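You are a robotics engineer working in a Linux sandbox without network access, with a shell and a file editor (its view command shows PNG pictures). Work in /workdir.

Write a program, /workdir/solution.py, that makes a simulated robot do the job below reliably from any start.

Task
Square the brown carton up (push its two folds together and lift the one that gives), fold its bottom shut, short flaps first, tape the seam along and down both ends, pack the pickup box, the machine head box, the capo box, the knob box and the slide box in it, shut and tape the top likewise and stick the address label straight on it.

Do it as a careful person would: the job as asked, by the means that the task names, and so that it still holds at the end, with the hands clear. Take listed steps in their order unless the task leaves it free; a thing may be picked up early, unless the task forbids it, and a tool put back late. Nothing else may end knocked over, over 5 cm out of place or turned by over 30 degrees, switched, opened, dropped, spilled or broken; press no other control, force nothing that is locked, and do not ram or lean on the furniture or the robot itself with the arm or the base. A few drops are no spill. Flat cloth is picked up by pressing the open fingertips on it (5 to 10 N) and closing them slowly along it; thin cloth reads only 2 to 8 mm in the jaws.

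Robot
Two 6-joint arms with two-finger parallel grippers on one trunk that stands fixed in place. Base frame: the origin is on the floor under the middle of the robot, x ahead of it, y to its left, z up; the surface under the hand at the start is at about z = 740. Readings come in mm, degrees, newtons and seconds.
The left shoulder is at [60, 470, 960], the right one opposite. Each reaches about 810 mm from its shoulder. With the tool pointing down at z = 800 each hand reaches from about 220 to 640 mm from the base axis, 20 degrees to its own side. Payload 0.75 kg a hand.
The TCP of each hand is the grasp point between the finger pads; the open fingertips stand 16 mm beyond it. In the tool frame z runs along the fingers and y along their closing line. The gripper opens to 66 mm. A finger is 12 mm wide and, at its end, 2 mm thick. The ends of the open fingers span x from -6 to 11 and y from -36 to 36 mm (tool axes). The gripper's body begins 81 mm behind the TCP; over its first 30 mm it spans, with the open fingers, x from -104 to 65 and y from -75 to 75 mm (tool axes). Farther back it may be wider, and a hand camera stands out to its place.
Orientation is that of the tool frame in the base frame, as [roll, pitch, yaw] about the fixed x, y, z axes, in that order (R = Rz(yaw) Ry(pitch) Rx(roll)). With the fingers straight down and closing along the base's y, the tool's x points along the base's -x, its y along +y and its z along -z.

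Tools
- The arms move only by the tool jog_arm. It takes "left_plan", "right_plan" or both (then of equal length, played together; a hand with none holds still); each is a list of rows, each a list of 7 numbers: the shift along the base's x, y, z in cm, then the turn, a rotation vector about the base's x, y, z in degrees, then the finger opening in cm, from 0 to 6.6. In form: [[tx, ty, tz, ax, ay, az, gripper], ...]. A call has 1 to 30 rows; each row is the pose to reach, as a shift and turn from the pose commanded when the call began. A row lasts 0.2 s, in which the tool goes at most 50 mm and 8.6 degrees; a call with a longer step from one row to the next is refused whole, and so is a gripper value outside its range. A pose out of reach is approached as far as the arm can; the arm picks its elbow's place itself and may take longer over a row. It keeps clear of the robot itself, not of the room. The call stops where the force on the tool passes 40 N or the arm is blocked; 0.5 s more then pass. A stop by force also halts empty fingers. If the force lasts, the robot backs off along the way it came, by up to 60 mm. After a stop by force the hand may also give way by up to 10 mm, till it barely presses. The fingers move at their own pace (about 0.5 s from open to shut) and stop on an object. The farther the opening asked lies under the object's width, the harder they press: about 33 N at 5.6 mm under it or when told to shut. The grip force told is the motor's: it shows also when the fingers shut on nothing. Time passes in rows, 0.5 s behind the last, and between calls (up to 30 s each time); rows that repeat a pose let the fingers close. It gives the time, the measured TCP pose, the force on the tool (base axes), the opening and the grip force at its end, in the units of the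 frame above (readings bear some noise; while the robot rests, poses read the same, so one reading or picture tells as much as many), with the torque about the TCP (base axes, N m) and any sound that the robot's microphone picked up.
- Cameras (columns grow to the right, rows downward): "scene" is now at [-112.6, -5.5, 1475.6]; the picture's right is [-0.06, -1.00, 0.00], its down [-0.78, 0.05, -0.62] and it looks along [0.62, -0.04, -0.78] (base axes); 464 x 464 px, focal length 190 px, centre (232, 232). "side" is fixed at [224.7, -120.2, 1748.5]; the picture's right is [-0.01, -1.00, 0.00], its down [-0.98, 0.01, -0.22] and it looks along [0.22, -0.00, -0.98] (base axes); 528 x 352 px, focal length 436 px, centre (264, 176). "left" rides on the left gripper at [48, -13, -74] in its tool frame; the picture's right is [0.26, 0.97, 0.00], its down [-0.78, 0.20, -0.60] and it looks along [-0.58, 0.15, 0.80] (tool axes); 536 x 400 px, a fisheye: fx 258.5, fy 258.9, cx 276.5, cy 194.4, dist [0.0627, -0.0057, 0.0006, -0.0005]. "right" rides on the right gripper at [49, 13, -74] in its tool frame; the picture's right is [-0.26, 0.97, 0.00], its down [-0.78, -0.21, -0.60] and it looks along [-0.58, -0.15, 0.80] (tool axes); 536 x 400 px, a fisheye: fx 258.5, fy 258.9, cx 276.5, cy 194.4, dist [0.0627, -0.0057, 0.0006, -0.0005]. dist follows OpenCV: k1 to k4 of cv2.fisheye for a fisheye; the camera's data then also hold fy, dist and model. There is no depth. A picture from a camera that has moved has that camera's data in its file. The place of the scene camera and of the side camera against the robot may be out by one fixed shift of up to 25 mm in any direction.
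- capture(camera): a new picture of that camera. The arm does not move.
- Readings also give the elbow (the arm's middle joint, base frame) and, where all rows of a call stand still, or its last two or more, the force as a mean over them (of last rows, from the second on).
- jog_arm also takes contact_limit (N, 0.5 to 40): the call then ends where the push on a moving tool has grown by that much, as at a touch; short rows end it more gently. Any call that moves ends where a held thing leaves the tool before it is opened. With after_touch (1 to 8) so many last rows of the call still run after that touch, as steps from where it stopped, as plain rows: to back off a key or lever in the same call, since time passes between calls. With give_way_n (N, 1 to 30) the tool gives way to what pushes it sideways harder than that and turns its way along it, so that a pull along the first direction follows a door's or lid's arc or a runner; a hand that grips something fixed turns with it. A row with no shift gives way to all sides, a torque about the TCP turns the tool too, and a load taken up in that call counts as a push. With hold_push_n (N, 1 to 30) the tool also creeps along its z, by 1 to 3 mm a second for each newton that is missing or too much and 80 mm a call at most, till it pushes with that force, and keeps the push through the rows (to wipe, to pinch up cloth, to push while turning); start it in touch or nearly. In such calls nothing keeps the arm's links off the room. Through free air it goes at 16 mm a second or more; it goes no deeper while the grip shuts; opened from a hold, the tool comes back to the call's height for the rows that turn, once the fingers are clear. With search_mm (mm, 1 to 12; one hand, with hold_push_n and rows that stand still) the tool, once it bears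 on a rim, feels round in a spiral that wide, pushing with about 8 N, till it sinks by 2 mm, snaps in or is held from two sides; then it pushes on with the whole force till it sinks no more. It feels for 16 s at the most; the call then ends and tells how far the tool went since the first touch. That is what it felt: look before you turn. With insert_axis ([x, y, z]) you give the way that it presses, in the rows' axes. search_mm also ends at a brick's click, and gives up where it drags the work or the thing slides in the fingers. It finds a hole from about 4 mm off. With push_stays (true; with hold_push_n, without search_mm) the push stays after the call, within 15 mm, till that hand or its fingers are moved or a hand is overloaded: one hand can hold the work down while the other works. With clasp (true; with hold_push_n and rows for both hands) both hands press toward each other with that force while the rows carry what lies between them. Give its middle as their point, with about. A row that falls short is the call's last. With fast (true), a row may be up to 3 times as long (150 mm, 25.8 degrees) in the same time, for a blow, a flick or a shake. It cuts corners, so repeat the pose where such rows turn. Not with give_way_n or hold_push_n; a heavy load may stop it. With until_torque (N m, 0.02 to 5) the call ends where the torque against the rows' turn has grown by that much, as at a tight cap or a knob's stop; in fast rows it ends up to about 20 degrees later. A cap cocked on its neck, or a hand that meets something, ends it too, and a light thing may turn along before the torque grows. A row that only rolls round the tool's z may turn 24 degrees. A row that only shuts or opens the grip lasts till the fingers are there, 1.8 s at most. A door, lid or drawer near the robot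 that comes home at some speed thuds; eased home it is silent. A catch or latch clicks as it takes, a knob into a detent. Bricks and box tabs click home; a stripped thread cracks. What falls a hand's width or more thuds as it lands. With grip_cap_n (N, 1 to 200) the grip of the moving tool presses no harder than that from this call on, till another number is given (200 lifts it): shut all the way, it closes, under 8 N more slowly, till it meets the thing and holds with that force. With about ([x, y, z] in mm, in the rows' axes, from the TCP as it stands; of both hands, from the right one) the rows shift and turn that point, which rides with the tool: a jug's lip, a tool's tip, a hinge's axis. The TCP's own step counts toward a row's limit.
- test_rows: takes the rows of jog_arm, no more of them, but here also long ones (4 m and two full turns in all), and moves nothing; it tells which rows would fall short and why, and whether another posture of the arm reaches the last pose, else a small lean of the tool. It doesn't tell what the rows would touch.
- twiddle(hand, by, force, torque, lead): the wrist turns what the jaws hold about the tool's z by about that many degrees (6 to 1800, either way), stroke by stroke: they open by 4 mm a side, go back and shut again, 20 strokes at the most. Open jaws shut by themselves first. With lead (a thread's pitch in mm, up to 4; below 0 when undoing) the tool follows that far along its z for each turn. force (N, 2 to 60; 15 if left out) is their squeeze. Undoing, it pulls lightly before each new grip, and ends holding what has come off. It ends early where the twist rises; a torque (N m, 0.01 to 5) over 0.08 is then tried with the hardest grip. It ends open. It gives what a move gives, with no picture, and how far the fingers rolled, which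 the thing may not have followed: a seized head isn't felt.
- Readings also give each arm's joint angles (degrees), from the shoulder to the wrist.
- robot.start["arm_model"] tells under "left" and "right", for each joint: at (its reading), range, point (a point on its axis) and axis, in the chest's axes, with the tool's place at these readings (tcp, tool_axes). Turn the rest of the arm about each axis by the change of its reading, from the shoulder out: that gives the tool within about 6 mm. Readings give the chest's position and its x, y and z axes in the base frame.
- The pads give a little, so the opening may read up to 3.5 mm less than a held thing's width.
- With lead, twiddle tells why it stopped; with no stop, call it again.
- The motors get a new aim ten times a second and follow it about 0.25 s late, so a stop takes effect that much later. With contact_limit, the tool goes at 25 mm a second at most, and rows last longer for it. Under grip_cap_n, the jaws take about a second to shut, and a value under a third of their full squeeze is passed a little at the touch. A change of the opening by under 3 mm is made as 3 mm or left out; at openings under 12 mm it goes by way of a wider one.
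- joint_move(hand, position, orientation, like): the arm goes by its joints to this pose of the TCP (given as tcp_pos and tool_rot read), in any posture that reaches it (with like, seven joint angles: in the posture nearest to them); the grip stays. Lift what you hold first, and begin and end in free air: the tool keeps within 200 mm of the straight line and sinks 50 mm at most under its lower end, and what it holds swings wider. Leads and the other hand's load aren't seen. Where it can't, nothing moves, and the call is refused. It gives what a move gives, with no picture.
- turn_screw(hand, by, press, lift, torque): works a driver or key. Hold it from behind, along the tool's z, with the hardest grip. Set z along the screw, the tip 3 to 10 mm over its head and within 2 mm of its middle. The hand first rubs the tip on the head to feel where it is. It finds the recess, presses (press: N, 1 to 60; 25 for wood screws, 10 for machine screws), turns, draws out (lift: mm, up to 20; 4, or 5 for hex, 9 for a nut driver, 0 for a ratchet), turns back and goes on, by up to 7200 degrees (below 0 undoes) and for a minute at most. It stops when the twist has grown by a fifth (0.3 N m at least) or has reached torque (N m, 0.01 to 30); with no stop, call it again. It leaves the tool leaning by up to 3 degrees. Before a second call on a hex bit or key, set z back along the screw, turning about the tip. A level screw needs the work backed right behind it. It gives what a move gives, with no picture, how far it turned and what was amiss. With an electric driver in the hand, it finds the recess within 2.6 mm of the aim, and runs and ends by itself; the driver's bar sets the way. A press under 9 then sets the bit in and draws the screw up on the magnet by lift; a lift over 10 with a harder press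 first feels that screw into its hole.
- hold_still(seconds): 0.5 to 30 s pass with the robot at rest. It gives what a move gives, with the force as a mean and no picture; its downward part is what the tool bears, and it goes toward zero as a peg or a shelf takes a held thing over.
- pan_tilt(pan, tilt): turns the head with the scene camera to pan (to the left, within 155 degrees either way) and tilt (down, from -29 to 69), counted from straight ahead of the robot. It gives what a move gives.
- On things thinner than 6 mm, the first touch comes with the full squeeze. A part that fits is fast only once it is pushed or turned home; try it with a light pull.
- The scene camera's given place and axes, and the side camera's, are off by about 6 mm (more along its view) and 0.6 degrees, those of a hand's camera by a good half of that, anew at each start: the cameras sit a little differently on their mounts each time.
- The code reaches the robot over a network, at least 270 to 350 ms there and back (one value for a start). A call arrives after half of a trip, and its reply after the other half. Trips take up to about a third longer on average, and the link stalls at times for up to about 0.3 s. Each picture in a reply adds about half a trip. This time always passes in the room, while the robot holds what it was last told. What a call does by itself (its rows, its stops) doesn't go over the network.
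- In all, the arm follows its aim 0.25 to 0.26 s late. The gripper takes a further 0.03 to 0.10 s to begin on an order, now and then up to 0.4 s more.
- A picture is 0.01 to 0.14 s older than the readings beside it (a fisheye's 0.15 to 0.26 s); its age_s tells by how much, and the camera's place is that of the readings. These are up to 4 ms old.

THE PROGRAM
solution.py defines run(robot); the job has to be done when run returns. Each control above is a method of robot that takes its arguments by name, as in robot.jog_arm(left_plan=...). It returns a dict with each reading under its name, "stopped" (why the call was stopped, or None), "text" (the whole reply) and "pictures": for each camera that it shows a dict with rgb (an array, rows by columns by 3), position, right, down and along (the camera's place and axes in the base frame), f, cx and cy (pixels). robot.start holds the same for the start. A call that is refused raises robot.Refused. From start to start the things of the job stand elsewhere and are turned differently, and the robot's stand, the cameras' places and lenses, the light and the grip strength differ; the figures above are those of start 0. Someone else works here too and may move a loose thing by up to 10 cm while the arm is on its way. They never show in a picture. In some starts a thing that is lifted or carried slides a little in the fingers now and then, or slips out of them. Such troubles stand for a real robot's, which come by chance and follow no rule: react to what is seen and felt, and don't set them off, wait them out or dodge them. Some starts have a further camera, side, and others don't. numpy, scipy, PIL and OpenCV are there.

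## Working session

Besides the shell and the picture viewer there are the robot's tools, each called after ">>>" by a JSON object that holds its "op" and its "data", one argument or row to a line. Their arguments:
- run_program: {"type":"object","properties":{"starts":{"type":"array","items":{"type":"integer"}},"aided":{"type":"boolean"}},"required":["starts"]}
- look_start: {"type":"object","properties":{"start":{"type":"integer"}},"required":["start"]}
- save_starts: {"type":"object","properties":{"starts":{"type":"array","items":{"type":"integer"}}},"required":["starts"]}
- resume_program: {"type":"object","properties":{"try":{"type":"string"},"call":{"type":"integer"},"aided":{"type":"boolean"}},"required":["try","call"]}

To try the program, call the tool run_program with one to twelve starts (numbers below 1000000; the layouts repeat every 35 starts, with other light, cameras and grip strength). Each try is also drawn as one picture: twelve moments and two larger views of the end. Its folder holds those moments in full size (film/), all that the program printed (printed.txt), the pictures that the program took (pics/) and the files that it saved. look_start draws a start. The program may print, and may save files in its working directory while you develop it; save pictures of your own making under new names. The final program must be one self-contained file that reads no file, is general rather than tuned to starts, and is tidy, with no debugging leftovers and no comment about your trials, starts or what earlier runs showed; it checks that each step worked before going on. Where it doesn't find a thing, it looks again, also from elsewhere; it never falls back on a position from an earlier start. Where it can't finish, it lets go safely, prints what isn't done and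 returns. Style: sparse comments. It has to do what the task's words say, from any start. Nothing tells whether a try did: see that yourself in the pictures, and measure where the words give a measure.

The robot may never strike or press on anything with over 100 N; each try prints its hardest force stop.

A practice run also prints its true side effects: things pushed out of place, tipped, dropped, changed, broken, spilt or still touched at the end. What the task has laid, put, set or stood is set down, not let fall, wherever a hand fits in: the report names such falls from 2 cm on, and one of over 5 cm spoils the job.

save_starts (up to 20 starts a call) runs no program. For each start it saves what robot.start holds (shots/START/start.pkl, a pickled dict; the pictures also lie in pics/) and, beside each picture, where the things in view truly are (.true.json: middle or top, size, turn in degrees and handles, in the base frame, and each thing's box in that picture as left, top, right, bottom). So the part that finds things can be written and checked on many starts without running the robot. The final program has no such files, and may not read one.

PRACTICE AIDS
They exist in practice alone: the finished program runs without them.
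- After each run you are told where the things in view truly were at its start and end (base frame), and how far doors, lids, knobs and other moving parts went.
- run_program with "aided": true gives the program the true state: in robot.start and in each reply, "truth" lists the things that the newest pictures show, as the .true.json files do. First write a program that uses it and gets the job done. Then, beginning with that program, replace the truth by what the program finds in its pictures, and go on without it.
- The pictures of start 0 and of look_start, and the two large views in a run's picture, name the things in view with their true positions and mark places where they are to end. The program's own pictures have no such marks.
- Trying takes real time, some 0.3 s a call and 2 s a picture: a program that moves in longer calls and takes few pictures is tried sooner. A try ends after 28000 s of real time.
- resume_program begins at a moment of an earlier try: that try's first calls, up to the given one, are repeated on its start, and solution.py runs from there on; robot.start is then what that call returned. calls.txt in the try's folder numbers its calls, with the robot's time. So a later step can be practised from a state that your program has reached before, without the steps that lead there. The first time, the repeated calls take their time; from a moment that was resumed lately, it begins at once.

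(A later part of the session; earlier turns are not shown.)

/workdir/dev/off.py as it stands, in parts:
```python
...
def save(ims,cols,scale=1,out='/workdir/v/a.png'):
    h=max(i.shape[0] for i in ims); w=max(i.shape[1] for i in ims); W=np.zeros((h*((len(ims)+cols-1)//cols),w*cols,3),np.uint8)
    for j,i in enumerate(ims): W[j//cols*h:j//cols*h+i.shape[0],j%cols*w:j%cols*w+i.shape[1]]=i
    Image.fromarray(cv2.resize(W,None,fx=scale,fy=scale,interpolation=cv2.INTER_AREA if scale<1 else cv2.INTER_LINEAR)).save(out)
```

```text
truly, parts that move: brown carton front bottom flap turns from 90 (shut) to 0 (open) degrees: 0 at the start, -4.1 to 90.6 on the way, 52.4 at the end; brown carton left bottom flap turns from 90 (shut) to 0 (open) degrees: 0 at the start, 0 to 97.7 on the way, 88.2 at the end; brown carton left wall turns from 90 (shut) to 0 (open) degrees: 2 at the start, 2 to 91.4 on the way, 88.7 at the end; brown carton back bottom flap turns from 90 (shut) to 0 (open) degrees: 0 at the start, -1.5 to 90.3 on the way, 52.4 at the end; brown carton back wall turns from 90 (shut) to 0 (open) degrees: 178 at the start, 88.6 to 178 on the way, 91.3 at the end; brown carton front top flap turns from 90 (shut) to 0 (open) degrees: 0 at the start, 0 to 3.2 on the way, 1.3 at the end; brown carton left top flap turns from 90 (shut) to 0 (open) degrees: 0 at the start, 0 to 0 on the way, 0 at the end; brown carton back top flap turns from 90 (shut) to 0 (open) degrees: 0 at the start, 0 to 3 on the way, 2.1 at the end
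trying again: stopped in row 5 (left hand): the held thing left the tool; the commanded pose is now the measured one
trying again: the slide box has slipped out
trying again: no tape comes off the roll
trying again: no tape comes off the roll
trying again: stopped in row 26 (right hand): the held thing left the tool; the commanded pose is now the measured one
trying again: the tape gun can't be set right
Stopped: the tape gun can't be set right. Not done: tape the bottom, turn it on its side, stand it upright, spread the flaps, pack the boxes, fold the top shut, tape the top, stick the label on.

start 106: the program ran to its end; ended at 1950 s after 1104 calls; force stops 0; side effects: none; picture: runs/110_start106/film.png
truly, at the start (base frame, mm): brown carton middle [438.0, -217.0, 742.0], turned -67.0 degrees; pickup box middle [350.0, 136.0, 759.0], turned -89.0 degrees; brown carton inside top [397.0, -234.0, 823.0], turned -67.0 degrees; machine head box middle [455.0, 162.0, 756.0], turned -52.0 degrees; capo box middle [606.0, -79.0, 753.0], turned 22.0 degrees; knob box middle [485.0, 35.0, 754.0], turned 28.0 degrees; slide box middle [379.0, -15.0, 756.0], turned -25.0 degrees; address label middle [604.0, 76.0, 815.0], turned -61.0 degrees; brown carton left wall middle [423.0, -180.0, 748.0], turned to 2.0 degrees (shut 90.0, open 0.0); brown carton front bottom flap middle [354.0, -252.0, 742.0], turned to 0.0 degrees (shut 90.0, open 0.0); brown carton left bottom flap middle [342.0, -214.0, 748.0], turned to 0.0 degrees (shut 90.0, open 0.0); brown carton back wall middle [500.0, -365.0, 751.0], turned to 178.0 degrees (shut 90.0, open 0.0); brown carton front top flap middle [523.0, -182.0, 742.0], turned to 0.0 degrees (shut 90.0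, open 0.0); brown carton left top flap middle [503.0, -147.0, 748.0], turned to 0.0 degrees (shut 90.0, open 0.0); brown carton back bottom flap middle [415.0, -400.0, 751.0], turned to 0.0 degrees (shut 90.0, open 0.0); brown carton back top flap middle [584.0, -330.0, 751.0], turned to 0.0 degrees (shut 90.0, open 0.0)
truly, at the end (base frame, mm): brown carton middle [438.0, -131.0, 792.0], turned -54.0 degrees; address label middle [339.0, -209.0, 845.0], turned -143.0 degrees; brown carton left top flap middle [326.0, -114.0, 839.0], turned to 89.9 degrees (shut 90.0, open 0.0); brown carton right top flap middle [420.0, -246.0, 839.0], turned to 89.9 degrees (shut 90.0, open 0.0); brown carton left wall middle [301.0, -81.0, 792.0], turned to 88.5 degrees (shut 90.0, open 0.0); brown carton back top flap middle [341.0, -206.0, 843.0], turned to 90.2 degrees (shut 90.0, open 0.0); brown carton right wall middle [444.0, -279.0, 792.0], turned to 88.5 degrees (shut 90.0, open 0.0); brown carton front top flap middle [405.0, -154.0, 843.0], turned to 90.1 degrees (shut 90.0, open 0.0); brown carton back wall middle [308.0, -229.0, 792.0], turned to 91.5 degrees (shut 90.0, open 0.0); label feeder middle [627.0, 89.0, 777.0], turned -61.0 degrees; red tape gun middle [565.0, -582.0, 769.0], turned -3.0 degrees
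truly, parts that move: brown carton left wall turns from 90 (shut) to 0 (open) degrees: 2 at the start, 2 to 91.3 on the way, 88.5 at the end; brown carton front bottom flap turns from 90 (shut) to 0 (open) degrees: 0 at the start, -3 to 90.5 on the way, 90 at the end; brown carton left bottom flap turns from 90 (shut) to 0 (open) degrees: 0 at the start, 0 to 96.8 on the way, 89.7 at the end; brown carton back wall turns from 90 (shut) to 0 (open) degrees: 178 at the start, 88.7 to 178 on the way, 91.5 at the end; brown carton front top flap turns from 90 (shut) to 0 (open) degrees: 0 at the start, -38.1 to 90.3 on the way, 90.1 at the end; brown carton left top flap turns from 90 (shut) to 0 (open) degrees: 0 at the start, 0 to 93.6 on the way, 89.9 at the end; brown carton back bottom flap turns from 90 (shut) to 0 (open) degrees: 0 at the start, -6.6 to 90.3 on the way, 90 at the end; brown carton back top flap turns from 90 (shut) to 0 (open) degrees: 0 at the start, -33.3 to 90.3 on the way, 90.2 at the end
The carton is packed, taped and labelled.

start 107: the program ran to its end; ended at 2079 s after 1104 calls; force stops 0; side effects: none; picture: runs/110_start107/film.png
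truly, at the start (base frame, mm): brown carton middle [412.0, -52.0, 742.0], turned -85.0 degrees; pickup box middle [314.0, 264.0, 759.0], turned -20.0 degrees; brown carton inside top [368.0, -56.0, 823.0], turned -85.0 degrees; machine head box middle [439.0, 281.0, 756.0], turned 37.0 degrees; capo box middle [366.0, 119.0, 753.0], turned 6.0 degrees; knob box middle [666.0, 139.0, 754.0], turned -137.0 degrees; slide box middle [536.0, 142.0, 756.0], turned -150.0 degrees; address label middle [584.0, 273.0, 815.0], turned -98.0 degrees; label feeder middle [609.0, 269.0, 777.0], turned -98.0 degrees; brown carton left bottom flap middle [322.0, -19.0, 748.0], turned to 0.0 degrees (shut 90.0, open 0.0); brown carton front bottom flap middle [321.0, -60.0, 742.0], turned to 0.0 degrees (shut 90.0, open 0.0); brown carton back bottom flap middle [334.0, -219.0, 751.0], turned to 0.0 degrees (shut 90.0, open 0.0); brown carton left wall middle [409.0, -12.0, 748.0], turned to 2.0 degrees (shut 90.0, open 0.0); brown carton back wall middle [425.0, -212.0, 751.0], turned to 178.0 degrees (shut 90.0, open 0.0); brown carton left top flap middle [496.0, -5.0, 748.0], turned to 0.0 degrees (shut 90.0, open 0.0); brown carton front top flap middle [503.0, -45.0, 742.0], turned to 0.0 degrees (shut 90.0, open 0.0)
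truly, at the end (base frame, mm): brown carton middle [433.0, -125.0, 792.0], turned -55.0 degrees; address label middle [334.0, -192.0, 845.0], turned -143.0 degrees; red tape gun middle [417.0, -444.0, 769.0], turned 20.0 degrees; brown carton left top flap middle [322.0, -107.0, 839.0], turned to 89.8 degrees (shut 90.0, open 0.0); brown carton right top flap middle [413.0, -242.0, 839.0], turned to 89.8 degrees (shut 90.0, open 0.0); brown carton left wall middle [298.0, -74.0, 792.0], turned to 87.6 degrees (shut 90.0, open 0.0); brown carton back top flap middle [336.0, -200.0, 843.0], turned to 90.1 degrees (shut 90.0, open 0.0); brown carton right wall middle [437.0, -274.0, 792.0], turned to 87.6 degrees (shut 90.0, open 0.0); brown carton front top flap middle [399.0, -148.0, 843.0], turned to 90.0 degrees (shut 90.0, open 0.0); brown carton back wall middle [302.0, -224.0, 792.0], turned to 92.4 degrees (shut 90.0, open 0.0); label feeder middle [609.0, 269.0, 777.0], turned -98.0 degrees
truly, parts that move: brown carton left bottom flap turns from 90 (shut) to 0 (open) degrees: 0 at the start, 0 to 94.5 on the way, 89.7 at the end; brown carton front bottom flap turns from 90 (shut) to 0 (open) degrees: 0 at the start, -3.2 to 90.3 on the way, 90 at the end; brown carton back bottom flap turns from 90 (shut) to 0 (open) degrees: 0 at the start, -5.4 to 90.3 on the way, 90 at the end; brown carton left wall turns from 90 (shut) to 0 (open) degrees: 2 at the start, 2 to 91.7 on the way, 87.6 at the end; brown carton back wall turns from 90 (shut) to 0 (open) degrees: 178 at the start, 88.3 to 178 on the way, 92.4 at the end; brown carton left top flap turns from 90 (shut) to 0 (open) degrees: 0 at the start, 0 to 93.4 on the way, 89.8 at the end; brown carton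 front top flap turns from 90 (shut) to 0 (open) degrees: 0 at the start, -39.2 to 90.3 on the way, 90 at the end; brown carton right bottom flap turns from 90 (shut) to 0 (open) degrees: -0 at the start, -0 to 90.1 on the way, 89.7 at the end
The carton is packed, taped and labelled.

start 108: the program ran to its end; ended at 1879 s after 1060 calls; force stops 0; side effects: none; picture: runs/110_start108/film.png
truly, at the start (base frame, mm): brown carton middle [428.0, -295.0, 742.0], turned -90.0 degrees; pickup box middle [332.0, 25.0, 759.0], turned -36.0 degrees; brown carton inside top [384.0, -295.0, 823.0], turned -90.0 degrees; machine head box middle [425.0, 101.0, 756.0], turned 89.0 degrees; capo box middle [350.0, -109.0, 753.0], turned -120.0 degrees; knob box middle [346.0, 160.0, 754.0], turned 94.0 degrees; slide box middle [463.0, -110.0, 756.0], turned 166.0 degrees; address label middle [527.0, 24.0, 815.0], turned -93.0 degrees; brown carton back wall middle [429.0, -455.0, 751.0], turned to 178.0 degrees (shut 90.0, open 0.0); brown carton left wall middle [428.0, -255.0, 748.0], turned to 2.0 degrees (shut 90.0, open 0.0); brown carton front bottom flap middle [337.0, -296.0, 742.0], turned to 0.0 degrees (shut 90.0, open 0.0); brown carton front top flap middle [519.0, -294.0, 742.0], turned to 0.0 degrees (shut 90.0, open 0.0); brown carton left bottom flap middle [340.0, -256.0, 748.0], turned to 0.0 degrees (shut 90.0, open 0.0); brown carton back bottom flap middle [338.0, -456.0, 751.0], turned to 0.0 degrees (shut 90.0, open 0.0); brown carton left top flap middle [515.0, -254.0, 748.0], turned to 0.0 degrees (shut 90.0, open 0.0); brown carton back top flap middle [521.0, -454.0, 751.0], turned to 0.0 degrees (shut 90.0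, open 0.0)
truly, at the end (base frame, mm): brown carton middle [440.0, -111.0, 792.0], turned -53.0 degrees; address label middle [343.0, -192.0, 845.0], turned -141.0 degrees; brown carton left top flap middle [329.0, -97.0, 839.0], turned to 89.9 degrees (shut 90.0, open 0.0); brown carton left wall middle [303.0, -66.0, 792.0], turned to 87.6 degrees (shut 90.0, open 0.0); brown carton right top flap middle [424.0, -229.0, 839.0], turned to 89.9 degrees (shut 90.0, open 0.0); brown carton front top flap middle [407.0, -136.0, 843.0], turned to 90.1 degrees (shut 90.0, open 0.0); brown carton back top flap middle [345.0, -190.0, 843.0], turned to 90.2 degrees (shut 90.0, open 0.0); label feeder middle [553.0, 22.0, 777.0], turned -93.0 degrees; brown carton right wall middle [449.0, -261.0, 792.0], turned to 87.6 degrees (shut 90.0, open 0.0); brown carton back wall middle [313.0, -215.0, 792.0], turned to 92.4 degrees (shut 90.0, open 0.0); red tape gun middle [524.0, -683.0, 769.0], turned 26.0 degrees
truly, parts that move: brown carton back wall turns from 90 (shut) to 0 (open) degrees: 178 at the start, 88.8 to 178 on the way, 92.4 at the end; brown carton left wall turns from 90 (shut) to 0 (open) degrees: 2 at the start, 2 to 91.2 on the way, 87.6 at the end; brown carton front bottom flap turns from 90 (shut) to 0 (open) degrees: 0 at the start, -3.8 to 90.5 on the way, 90 at the end; brown carton front top flap turns from 90 (shut) to 0 (open) degrees: 0 at the start, -39.5 to 90.3 on the way, 90.1 at the end; brown carton left bottom flap turns from 90 (shut) to 0 (open) degrees: 0 at the start, 0 to 94.2 on the way, 89.7 at the end; brown carton back bottom flap turns from 90 (shut) to 0 (open) degrees: 0 at the start, -2.1 to 90.3 on the way, 90 at the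 end; brown carton left top flap turns from 90 (shut) to 0 (open) degrees: 0 at the start, 0 to 93.5 on the way, 89.9 at the end; brown carton back top flap turns from 90 (shut) to 0 (open) degrees: 0 at the start, -35.6 to 90.4 on the way, 90.2 at the end
The carton is packed, taped and labelled.

start 109: the program ran to its end; ended at 2863 s after 1598 calls; force stops 0; side effects: none; picture: runs/110_start109/film.png
truly, at the start (base frame, mm): pickup box middle [352.0, 203.0, 759.0], turned 32.0 degrees; brown carton inside top [436.0, -222.0, 823.0], turned -81.0 degrees; machine head box middle [473.0, 198.0, 756.0], turned -23.0 degrees; capo box middle [355.0, 30.0, 753.0], turned -7.0 degrees; knob box middle [429.0, -33.0, 754.0], turned 178.0 degrees; slide box middle [665.0, -127.0, 756.0], turned -1.0 degrees; address label middle [584.0, 133.0, 815.0], turned -90.0 degrees; machine head middle [348.0, 688.0, 765.0], turned 0.0 degrees; machine head middle [404.0, 688.0, 765.0], turned 0.0 degrees; machine head middle [348.0, 793.0, 765.0], turned 0.0 degrees; machine head middle [404.0, 793.0, 765.0], turned 0.0 degrees; brown carton front bottom flap middle [390.0, -229.0, 742.0], turned to 0.0 degrees (shut 90.0, open 0.0); brown carton left bottom flap middle [388.0, -189.0, 748.0], turned to 0.0 degrees (shut 90.0, open 0.0); brown carton back bottom flap middle [415.0, -387.0, 751.0], turned to 0.0 degrees (shut 90.0, open 0.0); brown carton left wall middle [474.0, -175.0, 748.0], turned to 2.0 degrees (shut 90.0, open 0.0); brown carton back wall middle [505.0, -373.0, 751.0], turned to 178.0 degrees (shut 90.0, open 0.0)
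truly, at the end (base frame, mm): brown carton middle [444.0, -124.0, 792.0], turned -52.0 degrees; address label middle [584.0, 133.0, 815.0], turned -90.0 degrees; brown carton left top flap middle [333.0, -111.0, 839.0], turned to 89.7 degrees (shut 90.0, open 0.0); brown carton right top flap middle [430.0, -241.0, 839.0], turned to 89.8 degrees (shut 90.0, open 0.0); brown carton left wall middle [307.0, -80.0, 792.0], turned to 87.6 degrees (shut 90.0, open 0.0); brown carton back top flap middle [351.0, -204.0, 843.0], turned to 89.9 degrees (shut 90.0, open 0.0); brown carton right wall middle [456.0, -273.0, 792.0], turned to 87.6 degrees (shut 90.0, open 0.0); red tape gun middle [491.0, -599.0, 769.0], turned 14.0 degrees; brown carton front top flap middle [412.0, -149.0, 843.0], turned to 90.0 degrees (shut 90.0, open 0.0); label feeder middle [610.0, 133.0, 777.0], turned -90.0 degrees; brown carton back wall middle [319.0, -229.0, 792.0], turned to 92.4 degrees (shut 90.0, open 0.0)
truly, parts that move: brown carton front bottom flap turns from 90 (shut) to 0 (open) degrees: 0 at the start, -3.2 to 90.3 on the way, 90 at the end; brown carton left bottom flap turns from 90 (shut) to 0 (open) degrees: 0 at the start, 0 to 99 on the way, 89.7 at the end; brown carton back bottom flap turns from 90 (shut) to 0 (open) degrees: 0 at the start, -1.9 to 90.3 on the way, 90 at the end; brown carton left wall turns from 90 (shut) to 0 (open) degrees: 2 at the start, 2 to 91.9 on the way, 87.6 at the end; brown carton back wall turns from 90 (shut) to 0 (open) degrees: 178 at the start, 88.1 to 178 on the way, 92.4 at the end; brown carton left top flap turns from 90 (shut) to 0 (open) degrees: 0 at the start, 0 to 93.6 on the way, 89.7 at the end; brown carton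 front top flap turns from 90 (shut) to 0 (open) degrees: 0 at the start, -33.2 to 90.3 on the way, 90 at the end; brown carton back top flap turns from 90 (shut) to 0 (open) degrees: 0 at the start, -48.3 to 90.3 on the way, 89.9 at the end
trying again: the long flaps aren't pressed down
trying again: the long flaps aren't pressed down
trying again: the long flaps aren't pressed down
trying again: the long flaps aren't pressed down
trying again: the long flaps aren't pressed down
trying again: the long flaps aren't pressed down
trying again: the long flaps aren't pressed down
trying again: the tape doesn't take
trying again: the long flaps aren't pressed down
trying again: the long flaps aren't pressed down
trying again: the long flaps aren't pressed down
trying again: the long flaps aren't pressed down
trying again: the long flaps aren't pressed down
Stopped: the seam isn't taped. Not done: tape the top, stick the label on.

start 110: the program ran to its end; ended at 1948 s after 1045 calls; force stops 0; side effects: none; picture: runs/110_start110/film.png
truly, at the start (base frame, mm): brown carton middle [460.0, -280.0, 742.0], turned -90.0 degrees; pickup box middle [329.0, 28.0, 759.0], turned -58.0 degrees; brown carton inside top [415.0, -280.0, 823.0], turned -90.0 degrees; machine head box middle [469.0, 115.0, 756.0], turned -24.0 degrees; capo box middle [329.0, -99.0, 753.0], turned -145.0 degrees; knob box middle [475.0, -88.0, 754.0], turned 3.0 degrees; slide box middle [638.0, -185.0, 756.0], turned 67.0 degrees; address label middle [570.0, 20.0, 815.0], turned -90.0 degrees; brown carton left bottom flap middle [373.0, -240.0, 748.0], turned to 0.0 degrees (shut 90.0, open 0.0); brown carton front bottom flap middle [369.0, -280.0, 742.0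], turned to 0.0 degrees (shut 90.0, open 0.0); brown carton left wall middle [460.0, -240.0, 748.0], turned to 2.0 degrees (shut 90.0, open 0.0); label feeder middle [596.0, 20.0, 777.0], turned -90.0 degrees; brown carton back bottom flap middle [369.0, -440.0, 751.0], turned to 0.0 degrees (shut 90.0, open 0.0); brown carton left top flap middle [547.0, -240.0, 748.0], turned to 0.0 degrees (shut 90.0, open 0.0); brown carton back wall middle [460.0, -440.0, 751.0], turned to 178.0 degrees (shut 90.0, open 0.0); brown carton front top flap middle [551.0, -280.0, 742.0], turned to 0.0 degrees (shut 90.0, open 0.0)
truly, at the end (base frame, mm): brown carton middle [455.0, -106.0, 792.0], turned -52.0 degrees; address label middle [359.0, -187.0, 845.0], turned -140.0 degrees; brown carton left top flap middle [344.0, -94.0, 839.0], turned to 89.9 degrees (shut 90.0, open 0.0); brown carton left wall middle [317.0, -63.0, 792.0], turned to 87.6 degrees (shut 90.0, open 0.0); brown carton front top flap middle [423.0, -131.0, 843.0], turned to 90.1 degrees (shut 90.0, open 0.0); brown carton right top flap middle [441.0, -224.0, 839.0], turned to 89.9 degrees (shut 90.0, open 0.0); brown carton back top flap middle [362.0, -187.0, 843.0], turned to 90.2 degrees (shut 90.0, open 0.0); brown carton right wall middle [467.0, -255.0, 792.0], turned to 87.6 degrees (shut 90.0, open 0.0); brown carton back wall middle [330.0, -212.0, 792.0], turned to 92.4 degrees (shut 90.0, open 0.0); label feeder middle [596.0, 20.0, 777.0], turned -90.0 degrees; red tape gun middle [501.0, -706.0, 769.0], turned 14.0 degrees
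truly, parts that move: brown carton left bottom flap turns from 90 (shut) to 0 (open) degrees: 0 at the start, 0 to 96.6 on the way, 89.7 at the end; brown carton front bottom flap turns from 90 (shut) to 0 (open) degrees: 0 at the start, -3.1 to 90.5 on the way, 90 at the end; brown carton left wall turns from 90 (shut) to 0 (open) degrees: 2 at the start, 2 to 91.5 on the way, 87.6 at the end; brown carton back bottom flap turns from 90 (shut) to 0 (open) degrees: 0 at the start, -1.7 to 90.3 on the way, 90 at the end; brown carton left top flap turns from 90 (shut) to 0 (open) degrees: 0 at the start, 0 to 93.5 on the way, 89.9 at the end; brown carton back wall turns from 90 (shut) to 0 (open) degrees: 178 at the start, 88.5 to 178 on the way, 92.4 at the end; brown carton front top flap turns from 90 (shut) to 0 (open) degrees: 0 at the start, -33.2 to 90.3 on the way, 90.1 at the end; brown carton back top flap turns from 90 (shut) to 0 (open) degrees: 0 at the start, -44.6 to 90.3 on the way, 90.2 at the end
The carton is packed, taped and labelled.

start 111: the program ran to its end; ended at 2473 s after 1314 calls; force stops 0; side effects: none; picture: runs/110_start111/film.png
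truly, at the start (base frame, mm): pickup box middle [347.0, 170.0, 759.0], turned 134.0 degrees; brown carton inside top [455.0, -326.0, 823.0], turned -78.0 degrees; machine head box middle [464.0, 0.0, 756.0], turned -170.0 degrees; capo box middle [384.0, -96.0, 753.0], turned -2.0 degrees; knob box middle [505.0, -86.0, 754.0], turned 161.0 degrees; slide box middle [605.0, -95.0, 756.0], turned 0.0 degrees; address label middle [594.0, 35.0, 815.0], turned -79.0 degrees; machine head middle [404.0, 588.0, 765.0], turned 0.0 degrees; machine head middle [348.0, 588.0, 765.0], turned 0.0 degrees; machine head middle [404.0, 693.0, 765.0], turned 0.0 degrees; machine head middle [348.0, 693.0, 765.0], turned 0.0 degrees; brown carton left bottom flap middle [405.0, -296.0, 748.0], turned to 0.0 degrees (shut 90.0, open 0.0); brown carton front bottom flap middle [410.0, -336.0, 742.0], turned to 0.0 degrees (shut 90.0, open 0.0); bass neck middle [618.0, 568.0, 752.0], turned -90.0 degrees; brown carton left wall middle [491.0, -278.0, 748.0], turned to 2.0 degrees (shut 90.0, open 0.0); brown carton back bottom flap middle [443.0, -493.0, 751.0], turned to 0.0 degrees (shut 90.0, open 0.0)
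truly, at the end (base frame, mm): brown carton middle [455.0, -127.0, 792.0], turned -57.0 degrees; address label middle [353.0, -200.0, 845.0], turned -146.0 degrees; brown carton left top flap middle [345.0, -106.0, 839.0], turned to 89.9 degrees (shut 90.0, open 0.0); brown carton right top flap middle [432.0, -243.0, 839.0], turned to 89.9 degrees (shut 90.0, open 0.0); brown carton left wall middle [322.0, -73.0, 792.0], turned to 87.6 degrees (shut 90.0, open 0.0); brown carton back top flap middle [356.0, -200.0, 843.0], turned to 90.2 degrees (shut 90.0, open 0.0); brown carton right wall middle [456.0, -277.0, 792.0], turned to 87.6 degrees (shut 90.0, open 0.0); brown carton front top flap middle [421.0, -150.0, 843.0], turned to 90.1 degrees (shut 90.0, open 0.0); brown carton back wall middle [322.0, -223.0, 792.0], turned to 92.4 degrees (shut 90.0, open 0.0); label feeder middle [619.0, 40.0, 777.0], turned -79.0 degrees
truly, parts that move: brown carton left bottom flap turns from 90 (shut) to 0 (open) degrees: 0 at the start, 0 to 97.5 on the way, 89.7 at the end; brown carton front bottom flap turns from 90 (shut) to 0 (open) degrees: 0 at the start, -3.3 to 90.5 on the way, 90 at the end; brown carton left wall turns from 90 (shut) to 0 (open) degrees: 2 at the start, 2 to 92.2 on the way, 87.6 at the end; brown carton back bottom flap turns from 90 (shut) to 0 (open) degrees: 0 at the start, -2 to 90.3 on the way, 90 at the end; brown carton left top flap turns from 90 (shut) to 0 (open) degrees: 0 at the start, 0 to 92.5 on the way, 89.9 at the end; brown carton back wall turns from 90 (shut) to 0 (open) degrees: 178 at the start, 87.8 to 178 on the way, 92.4 at the end; brown carton front top flap turns from 90 (shut) to 0 (open) degrees: 0 at the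 start, -37.8 to 90.3 on the way, 90.1 at the end; brown carton back top flap turns from 90 (shut) to 0 (open) degrees: 0 at the start, -33.9 to 90.5 on the way, 90.2 at the end
trying again: stopped in row 5 (left hand): the held thing left the tool; the commanded pose is now the measured one
trying again: the knob box has slipped out
trying again: a long flap isn't down
trying again: a long flap isn't down
trying again: a long flap isn't down
trying again: a long flap isn't down
The carton is packed, taped and labelled.
```

View /workdir/runs/110_start100/film.png

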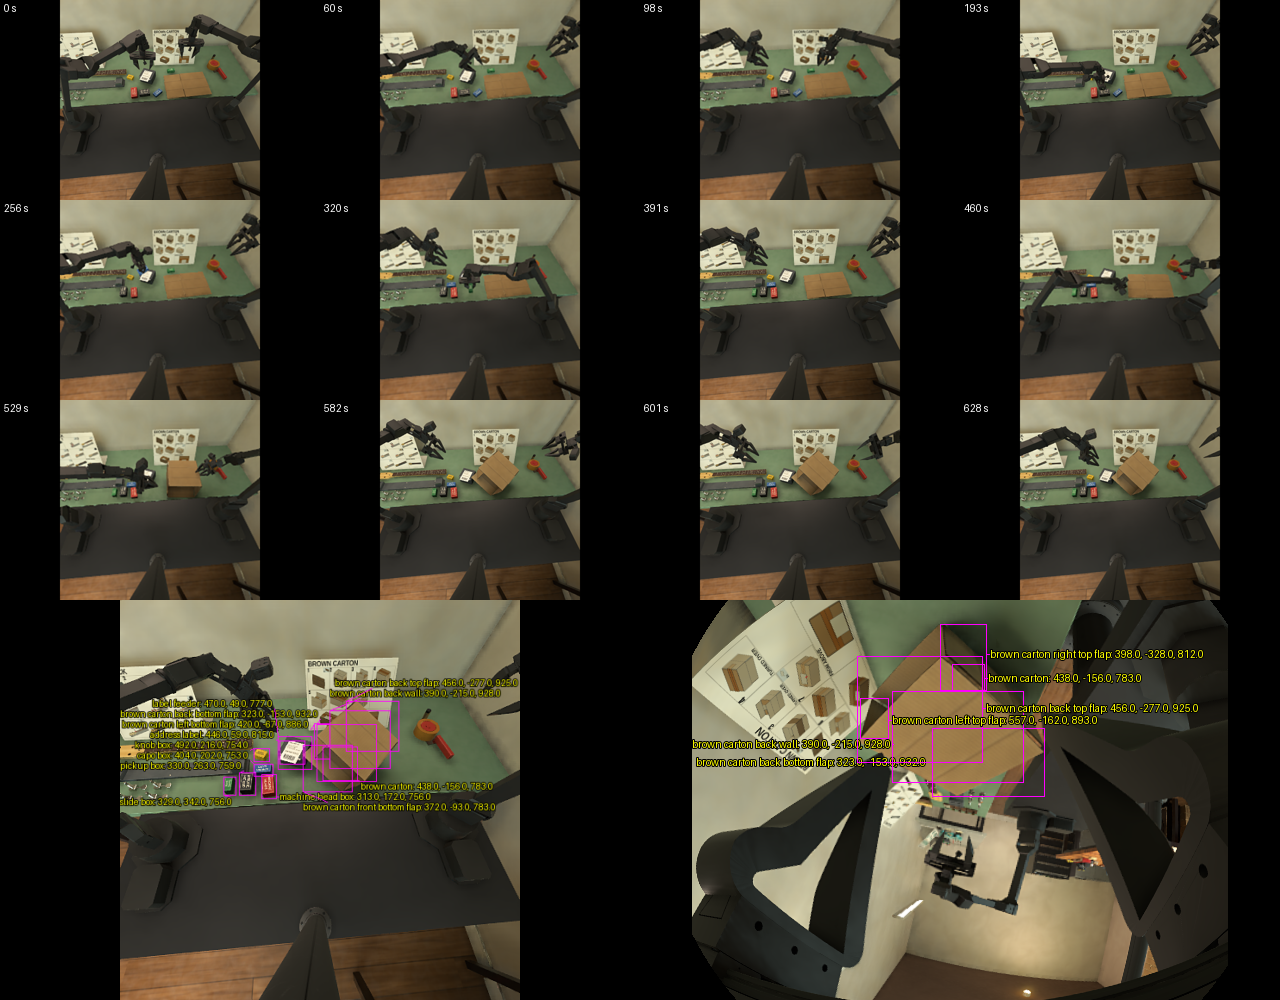

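```bash
cd /workdir; cat dev/pic.py; cat dev/rp.py; ls runs/110_start100; sed -n '225,322p' runs/110_start100/calls.txt | cut -c1-150 | head -100
```

```text
# pic.py run out_scale items(n[:cam])...  -> /workdir/v/a.png ; n = call number of capture
import sys,glob,pickle
from PIL import Image
run=sorted(glob.glob('/workdir/runs/'+sys.argv[1]+'*'))[0]; f=open(run+'/looks.pkl','rb'); L=[]
while True:
    try: L.append(pickle.load(f)[:2])
    except EOFError: break
P=sorted(glob.glob(run+'/pics/*.png'),key=lambda p:(int(p.split('/')[-1].split('_')[0]),p)); P=[p for p in P if not p.split('/')[-1].startswith('000_')]
if __name__=='__main__':
    if len(P)!=len(L): print('counts',len(P),len(L))
    M=dict(zip([l[0] for l in L][::-1],P[::-1])); ims=[]
    for it in sys.argv[2:]:
        n,*crop=it.split(':'); im=Image.open(M[int(n)]).convert('RGB'); print(M[int(n)].split('/')[-1],end=' ')
        if crop: x,y,s=map(int,crop); im=im.crop((x-s,y-s*3//4,x+s,y+s*3//4))
        ims.append(im.resize((480,int(480*im.size[1]/im.size[0])),Image.LANCZOS))
    c=min(3,len(ims)); h=max(i.size[1] for i in ims); m=Image.new('RGB',(480*c,h*((len(ims)+c-1)//c)))
    for i,im in enumerate(ims): m.paste(im,(i%c*480,i//c*h))
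    m.save('/workdir/v/a.png')
# offline replay helpers
import sys,glob,pickle,json,runpy,base64,os,numpy as np,cv2
from PIL import Image
os.chdir('/tmp/dry')
G=runpy.run_path('/tmp/dry/solution.py')['run'].__globals__; globals().update(G)
class Replay:
    Refused=Exception
    def __init__(s,name):
        s.run=sorted(glob.glob('/workdir/runs/'+name+'*'))[0]; f=open(s.run+'/looks.pkl','rb'); L=[]
        while True:
            try: L.append(pickle.load(f))
            except EOFError: break
        P=sorted(glob.glob(s.run+'/pics/*.png'),key=lambda p:(int(p.split('/')[-1].split('_')[0]),p)); P=[p for p in P if '/000_' not in p]
        s.L={l[0]:(*l[1:],p) for l,p in zip(L[::-1],P[::-1])}; s.start={}
    def job(s,ck):
        G['CKPT']=base64.b64encode(open(f'{s.run}/ck_{ck}.pkl','rb').read()); s.J=restore(s); return s.J
    def capture(s,camera):
        c,R,T,p=s.L[s.at]; d=json.load(open(p[:-3]+'json')); d['rgb']=np.array(Image.open(p).convert('RGB'))
        return {'pictures':{c:d}}
    def views(s,*ns):
        out=[]; s.T={}
        for n in ns:
            s.at=n; c,R,T,p=s.L[n]
            if R:
                for a in s.J.rig.arms: a.read(R); a.q=a.q_now
            s.T.update({t['name']:t for t in T or []}); out+=s.J.eyes.see(c)
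        return out
    def batch(s,n):
        ns=[n]
        while ns[0]-1 in s.L and s.L[ns[0]-1][0] not in [s.L[k][0] for k in ns]: ns.insert(0,ns[0]-1)
        return s.views(*ns)
PAL=np.array([(60,110,70),(150,110,60),(255,140,0),(220,0,0),(255,255,0),(0,80,255),(0,255,0),(235,235,235),(20,20,20),(120,0,140)],np.uint8)
def draw(views,shapes=(),at=None,half=110,kinds=True,size=400,both=False):
    rows=[]
    for mode in ((0,1) if both else (int(kinds),)):
      ims=[]
      for v in views:
        im=PAL[v.kind] if mode else np.clip(v.colour*np.array([90,110,85]),0,255).astype(np.uint8)
        c=v.project(at) if at is not None else np.array(im.shape[1::-1])/2; h=half*(v.zoom(at) if at is not None else 1); k=size/2/h
        M=np.array([[k,0,size/2-k*c[0]],[0,k,size/2-k*c[1]]]); im=cv2.warpAffine(im,M,(size,size),flags=cv2.INTER_NEAREST if mode else cv2.INTER_CUBIC)
        for faces,col in zip(shapes,[(0,255,255),(255,0,255),(255,255,255)]):
            p,al=edge_points(faces); px=(v.project(p-al/2)-c)*k+size/2; m=np.zeros((size,size),np.uint8)
            for poly in px.reshape(len(faces),-1,2): cv2.fillPoly(m,[np.round(poly).astype(np.int32)],1)
            cv2.drawContours(im,cv2.findContours(m,cv2.RETR_LIST,cv2.CHAIN_APPROX_NONE)[0],-1,col,1)
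        ims.append(im)
      rows.append(np.hstack(ims))
    Image.fromarray(np.vstack(rows)).save('/workdir/v/a.png')
calls.txt
film
film.png
pics
printed.txt
solution.py
225 440.1 s jog_arm
226 441.3 s jog_arm
227 442.3 s jog_arm
228 443.7 s jog_arm
229 445.7 s jog_arm
230 448.3 s jog_arm
231 449.7 s jog_arm
232 453.3 s joint_move
233 460.3 s jog_arm
234 462.1 s jog_arm
235 463.3 s jog_arm
236 463.7 s capture
237 464.5 s capture
238 465.2 s capture
239 465.9 s capture
240 467.3 s jog_arm
241 469.2 s jog_arm
242 471.1 s jog_arm
243 474.2 s jog_arm
244 481.1 s jog_arm
245 482.6 s jog_arm
246 486.7 s jog_arm
247 492.8 s jog_arm
248 496.9 s jog_arm
249 498.0 s jog_arm
250 499.3 s jog_arm
251 499.7 s capture
252 500.4 s capture
253 501.0 s capture
254 501.6 s capture
255 503.0 s jog_arm
256 504.9 s jog_arm
257 506.2 s jog_arm
258 513.1 s jog_arm
259 516.7 s jog_arm
260 517.7 s jog_arm
261 518.8 s jog_arm
262 521.7 s jog_arm
263 528.7 s jog_arm
264 530.7 s joint_move
265 533.2 s jog_arm
266 534.3 s jog_arm
267 534.6 s capture
268 535.3 s capture
269 535.9 s capture
270 536.8 s capture
271 538.4 s jog_arm
272 539.5 s jog_arm
273 540.6 s jog_arm
274 547.5 s jog_arm
275 549.0 s jog_arm
276 552.3 s jog_arm
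277 555.0 s jog_arm
278 560.1 s jog_arm
279 562.8 s joint_move
280 569.8 s jog_arm
281 571.2 s jog_arm
282 574.6 s joint_move
283 574.9 s capture
284 575.6 s capture
285 576.2 s capture
286 576.8 s capture
287 580.0 s jog_arm
288 581.3 s jog_arm
289 581.7 s capture
290 582.4 s capture
291 583.0 s capture
292 583.6 s capture
293 586.0 s capture
294 586.6 s capture
295 587.4 s capture
296 588.1 s capture
297 590.3 s capture
298 590.9 s capture
299 591.6 s capture
300 592.3 s capture
301 595.4 s jog_arm
302 600.6 s jog_arm
303 600.9 s capture
304 601.6 s capture
305 602.2 s capture
306 602.9 s capture
307 606.5 s jog_arm
308 612.6 s jog_arm
309 613.0 s capture
310 613.7 s capture
311 614.3 s capture
312 615.0 s capture
313 617.2 s capture
314 617.8 s capture
315 618.5 s capture
316 619.1 s capture
317 621.3 s capture
318 622.0 s capture
319 622.6 s capture
320 623.2 s capture
321 626.1 s jog_arm
322 627.3 s jog_arm
```

```bash
cd /workdir && ls runs/110_start100/pics | grep png | tail -52 | tr '\n' ' '; ls runs/110_start100/film; cat > dev/mo.py <<'E'
# mo.py run name[:x:y:half]... -> v/a.png
import sys,glob
from PIL import Image
run=sorted(glob.glob('/workdir/runs/'+sys.argv[1]+'*'))[0]; ims=[]
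for it in sys.argv[2:]:
    n,*crop=it.split(':'); p=(glob.glob(f'{run}/pics/{n}_*.png')+glob.glob(f'{run}/film/{n}*'))[0]; im=Image.open(p).convert('RGB'); print(p.split('/')[-1],end=' ')
    if crop: x,y,s=map(int,crop); im=im.crop((x-s,y-s*3//4,x+s,y+s*3//4))
    ims.append(im.resize((480,int(480*im.size[1]/im.size[0])),Image.LANCZOS))
c=min(3,len(ims)); h=max(i.size[1] for i in ims); m=Image.new('RGB',(480*c,h*((len(ims)+c-1)//c)))
for i,im in enumerate(ims): m.paste(im,(i%c*480,i//c*h))
m.save('/workdir/v/a.png')
E
```

```text
239_scene.png 240_side.png 241_left.png 242_right.png 245_scene.png 246_side.png 247_left.png 248_right.png 262_scene.png 263_side.png 264_left.png 265_right.png 278_scene.png 279_side.png 280_left.png 281_right.png 295_scene.png 296_side.png 297_left.png 298_right.png 312_scene.png 313_side.png 314_left.png 315_right.png 318_scene.png 319_side.png 320_left.png 321_right.png 322_scene.png 323_side.png 324_left.png 325_right.png 326_scene.png 327_side.png 328_left.png 329_right.png 332_scene.png 333_side.png 334_left.png 335_right.png 338_scene.png 339_side.png 340_left.png 341_right.png 342_scene.png 343_side.png 344_left.png 345_right.png 346_scene.png 347_side.png 348_left.png 349_right.png 00_0s.png
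01_60s.png
02_98s.png
03_193s.png
04_256s.png
05_320s.png
06_391s.png
07_460s.png
08_529s.png
09_582s.png
10_601s.png
11_628s.png
```

```bash
cd /workdir && python3 dev/mo.py 110_start100 295:290:160:100 296:300:130:170 297 312:290:160:100 313:300:130:170 314 315 319:300:130:170 320
```

```text
295_scene.png 296_side.png 297_left.png 312_scene.png 313_side.png 314_left.png 315_right.png 319_side.png 320_left.png 
```

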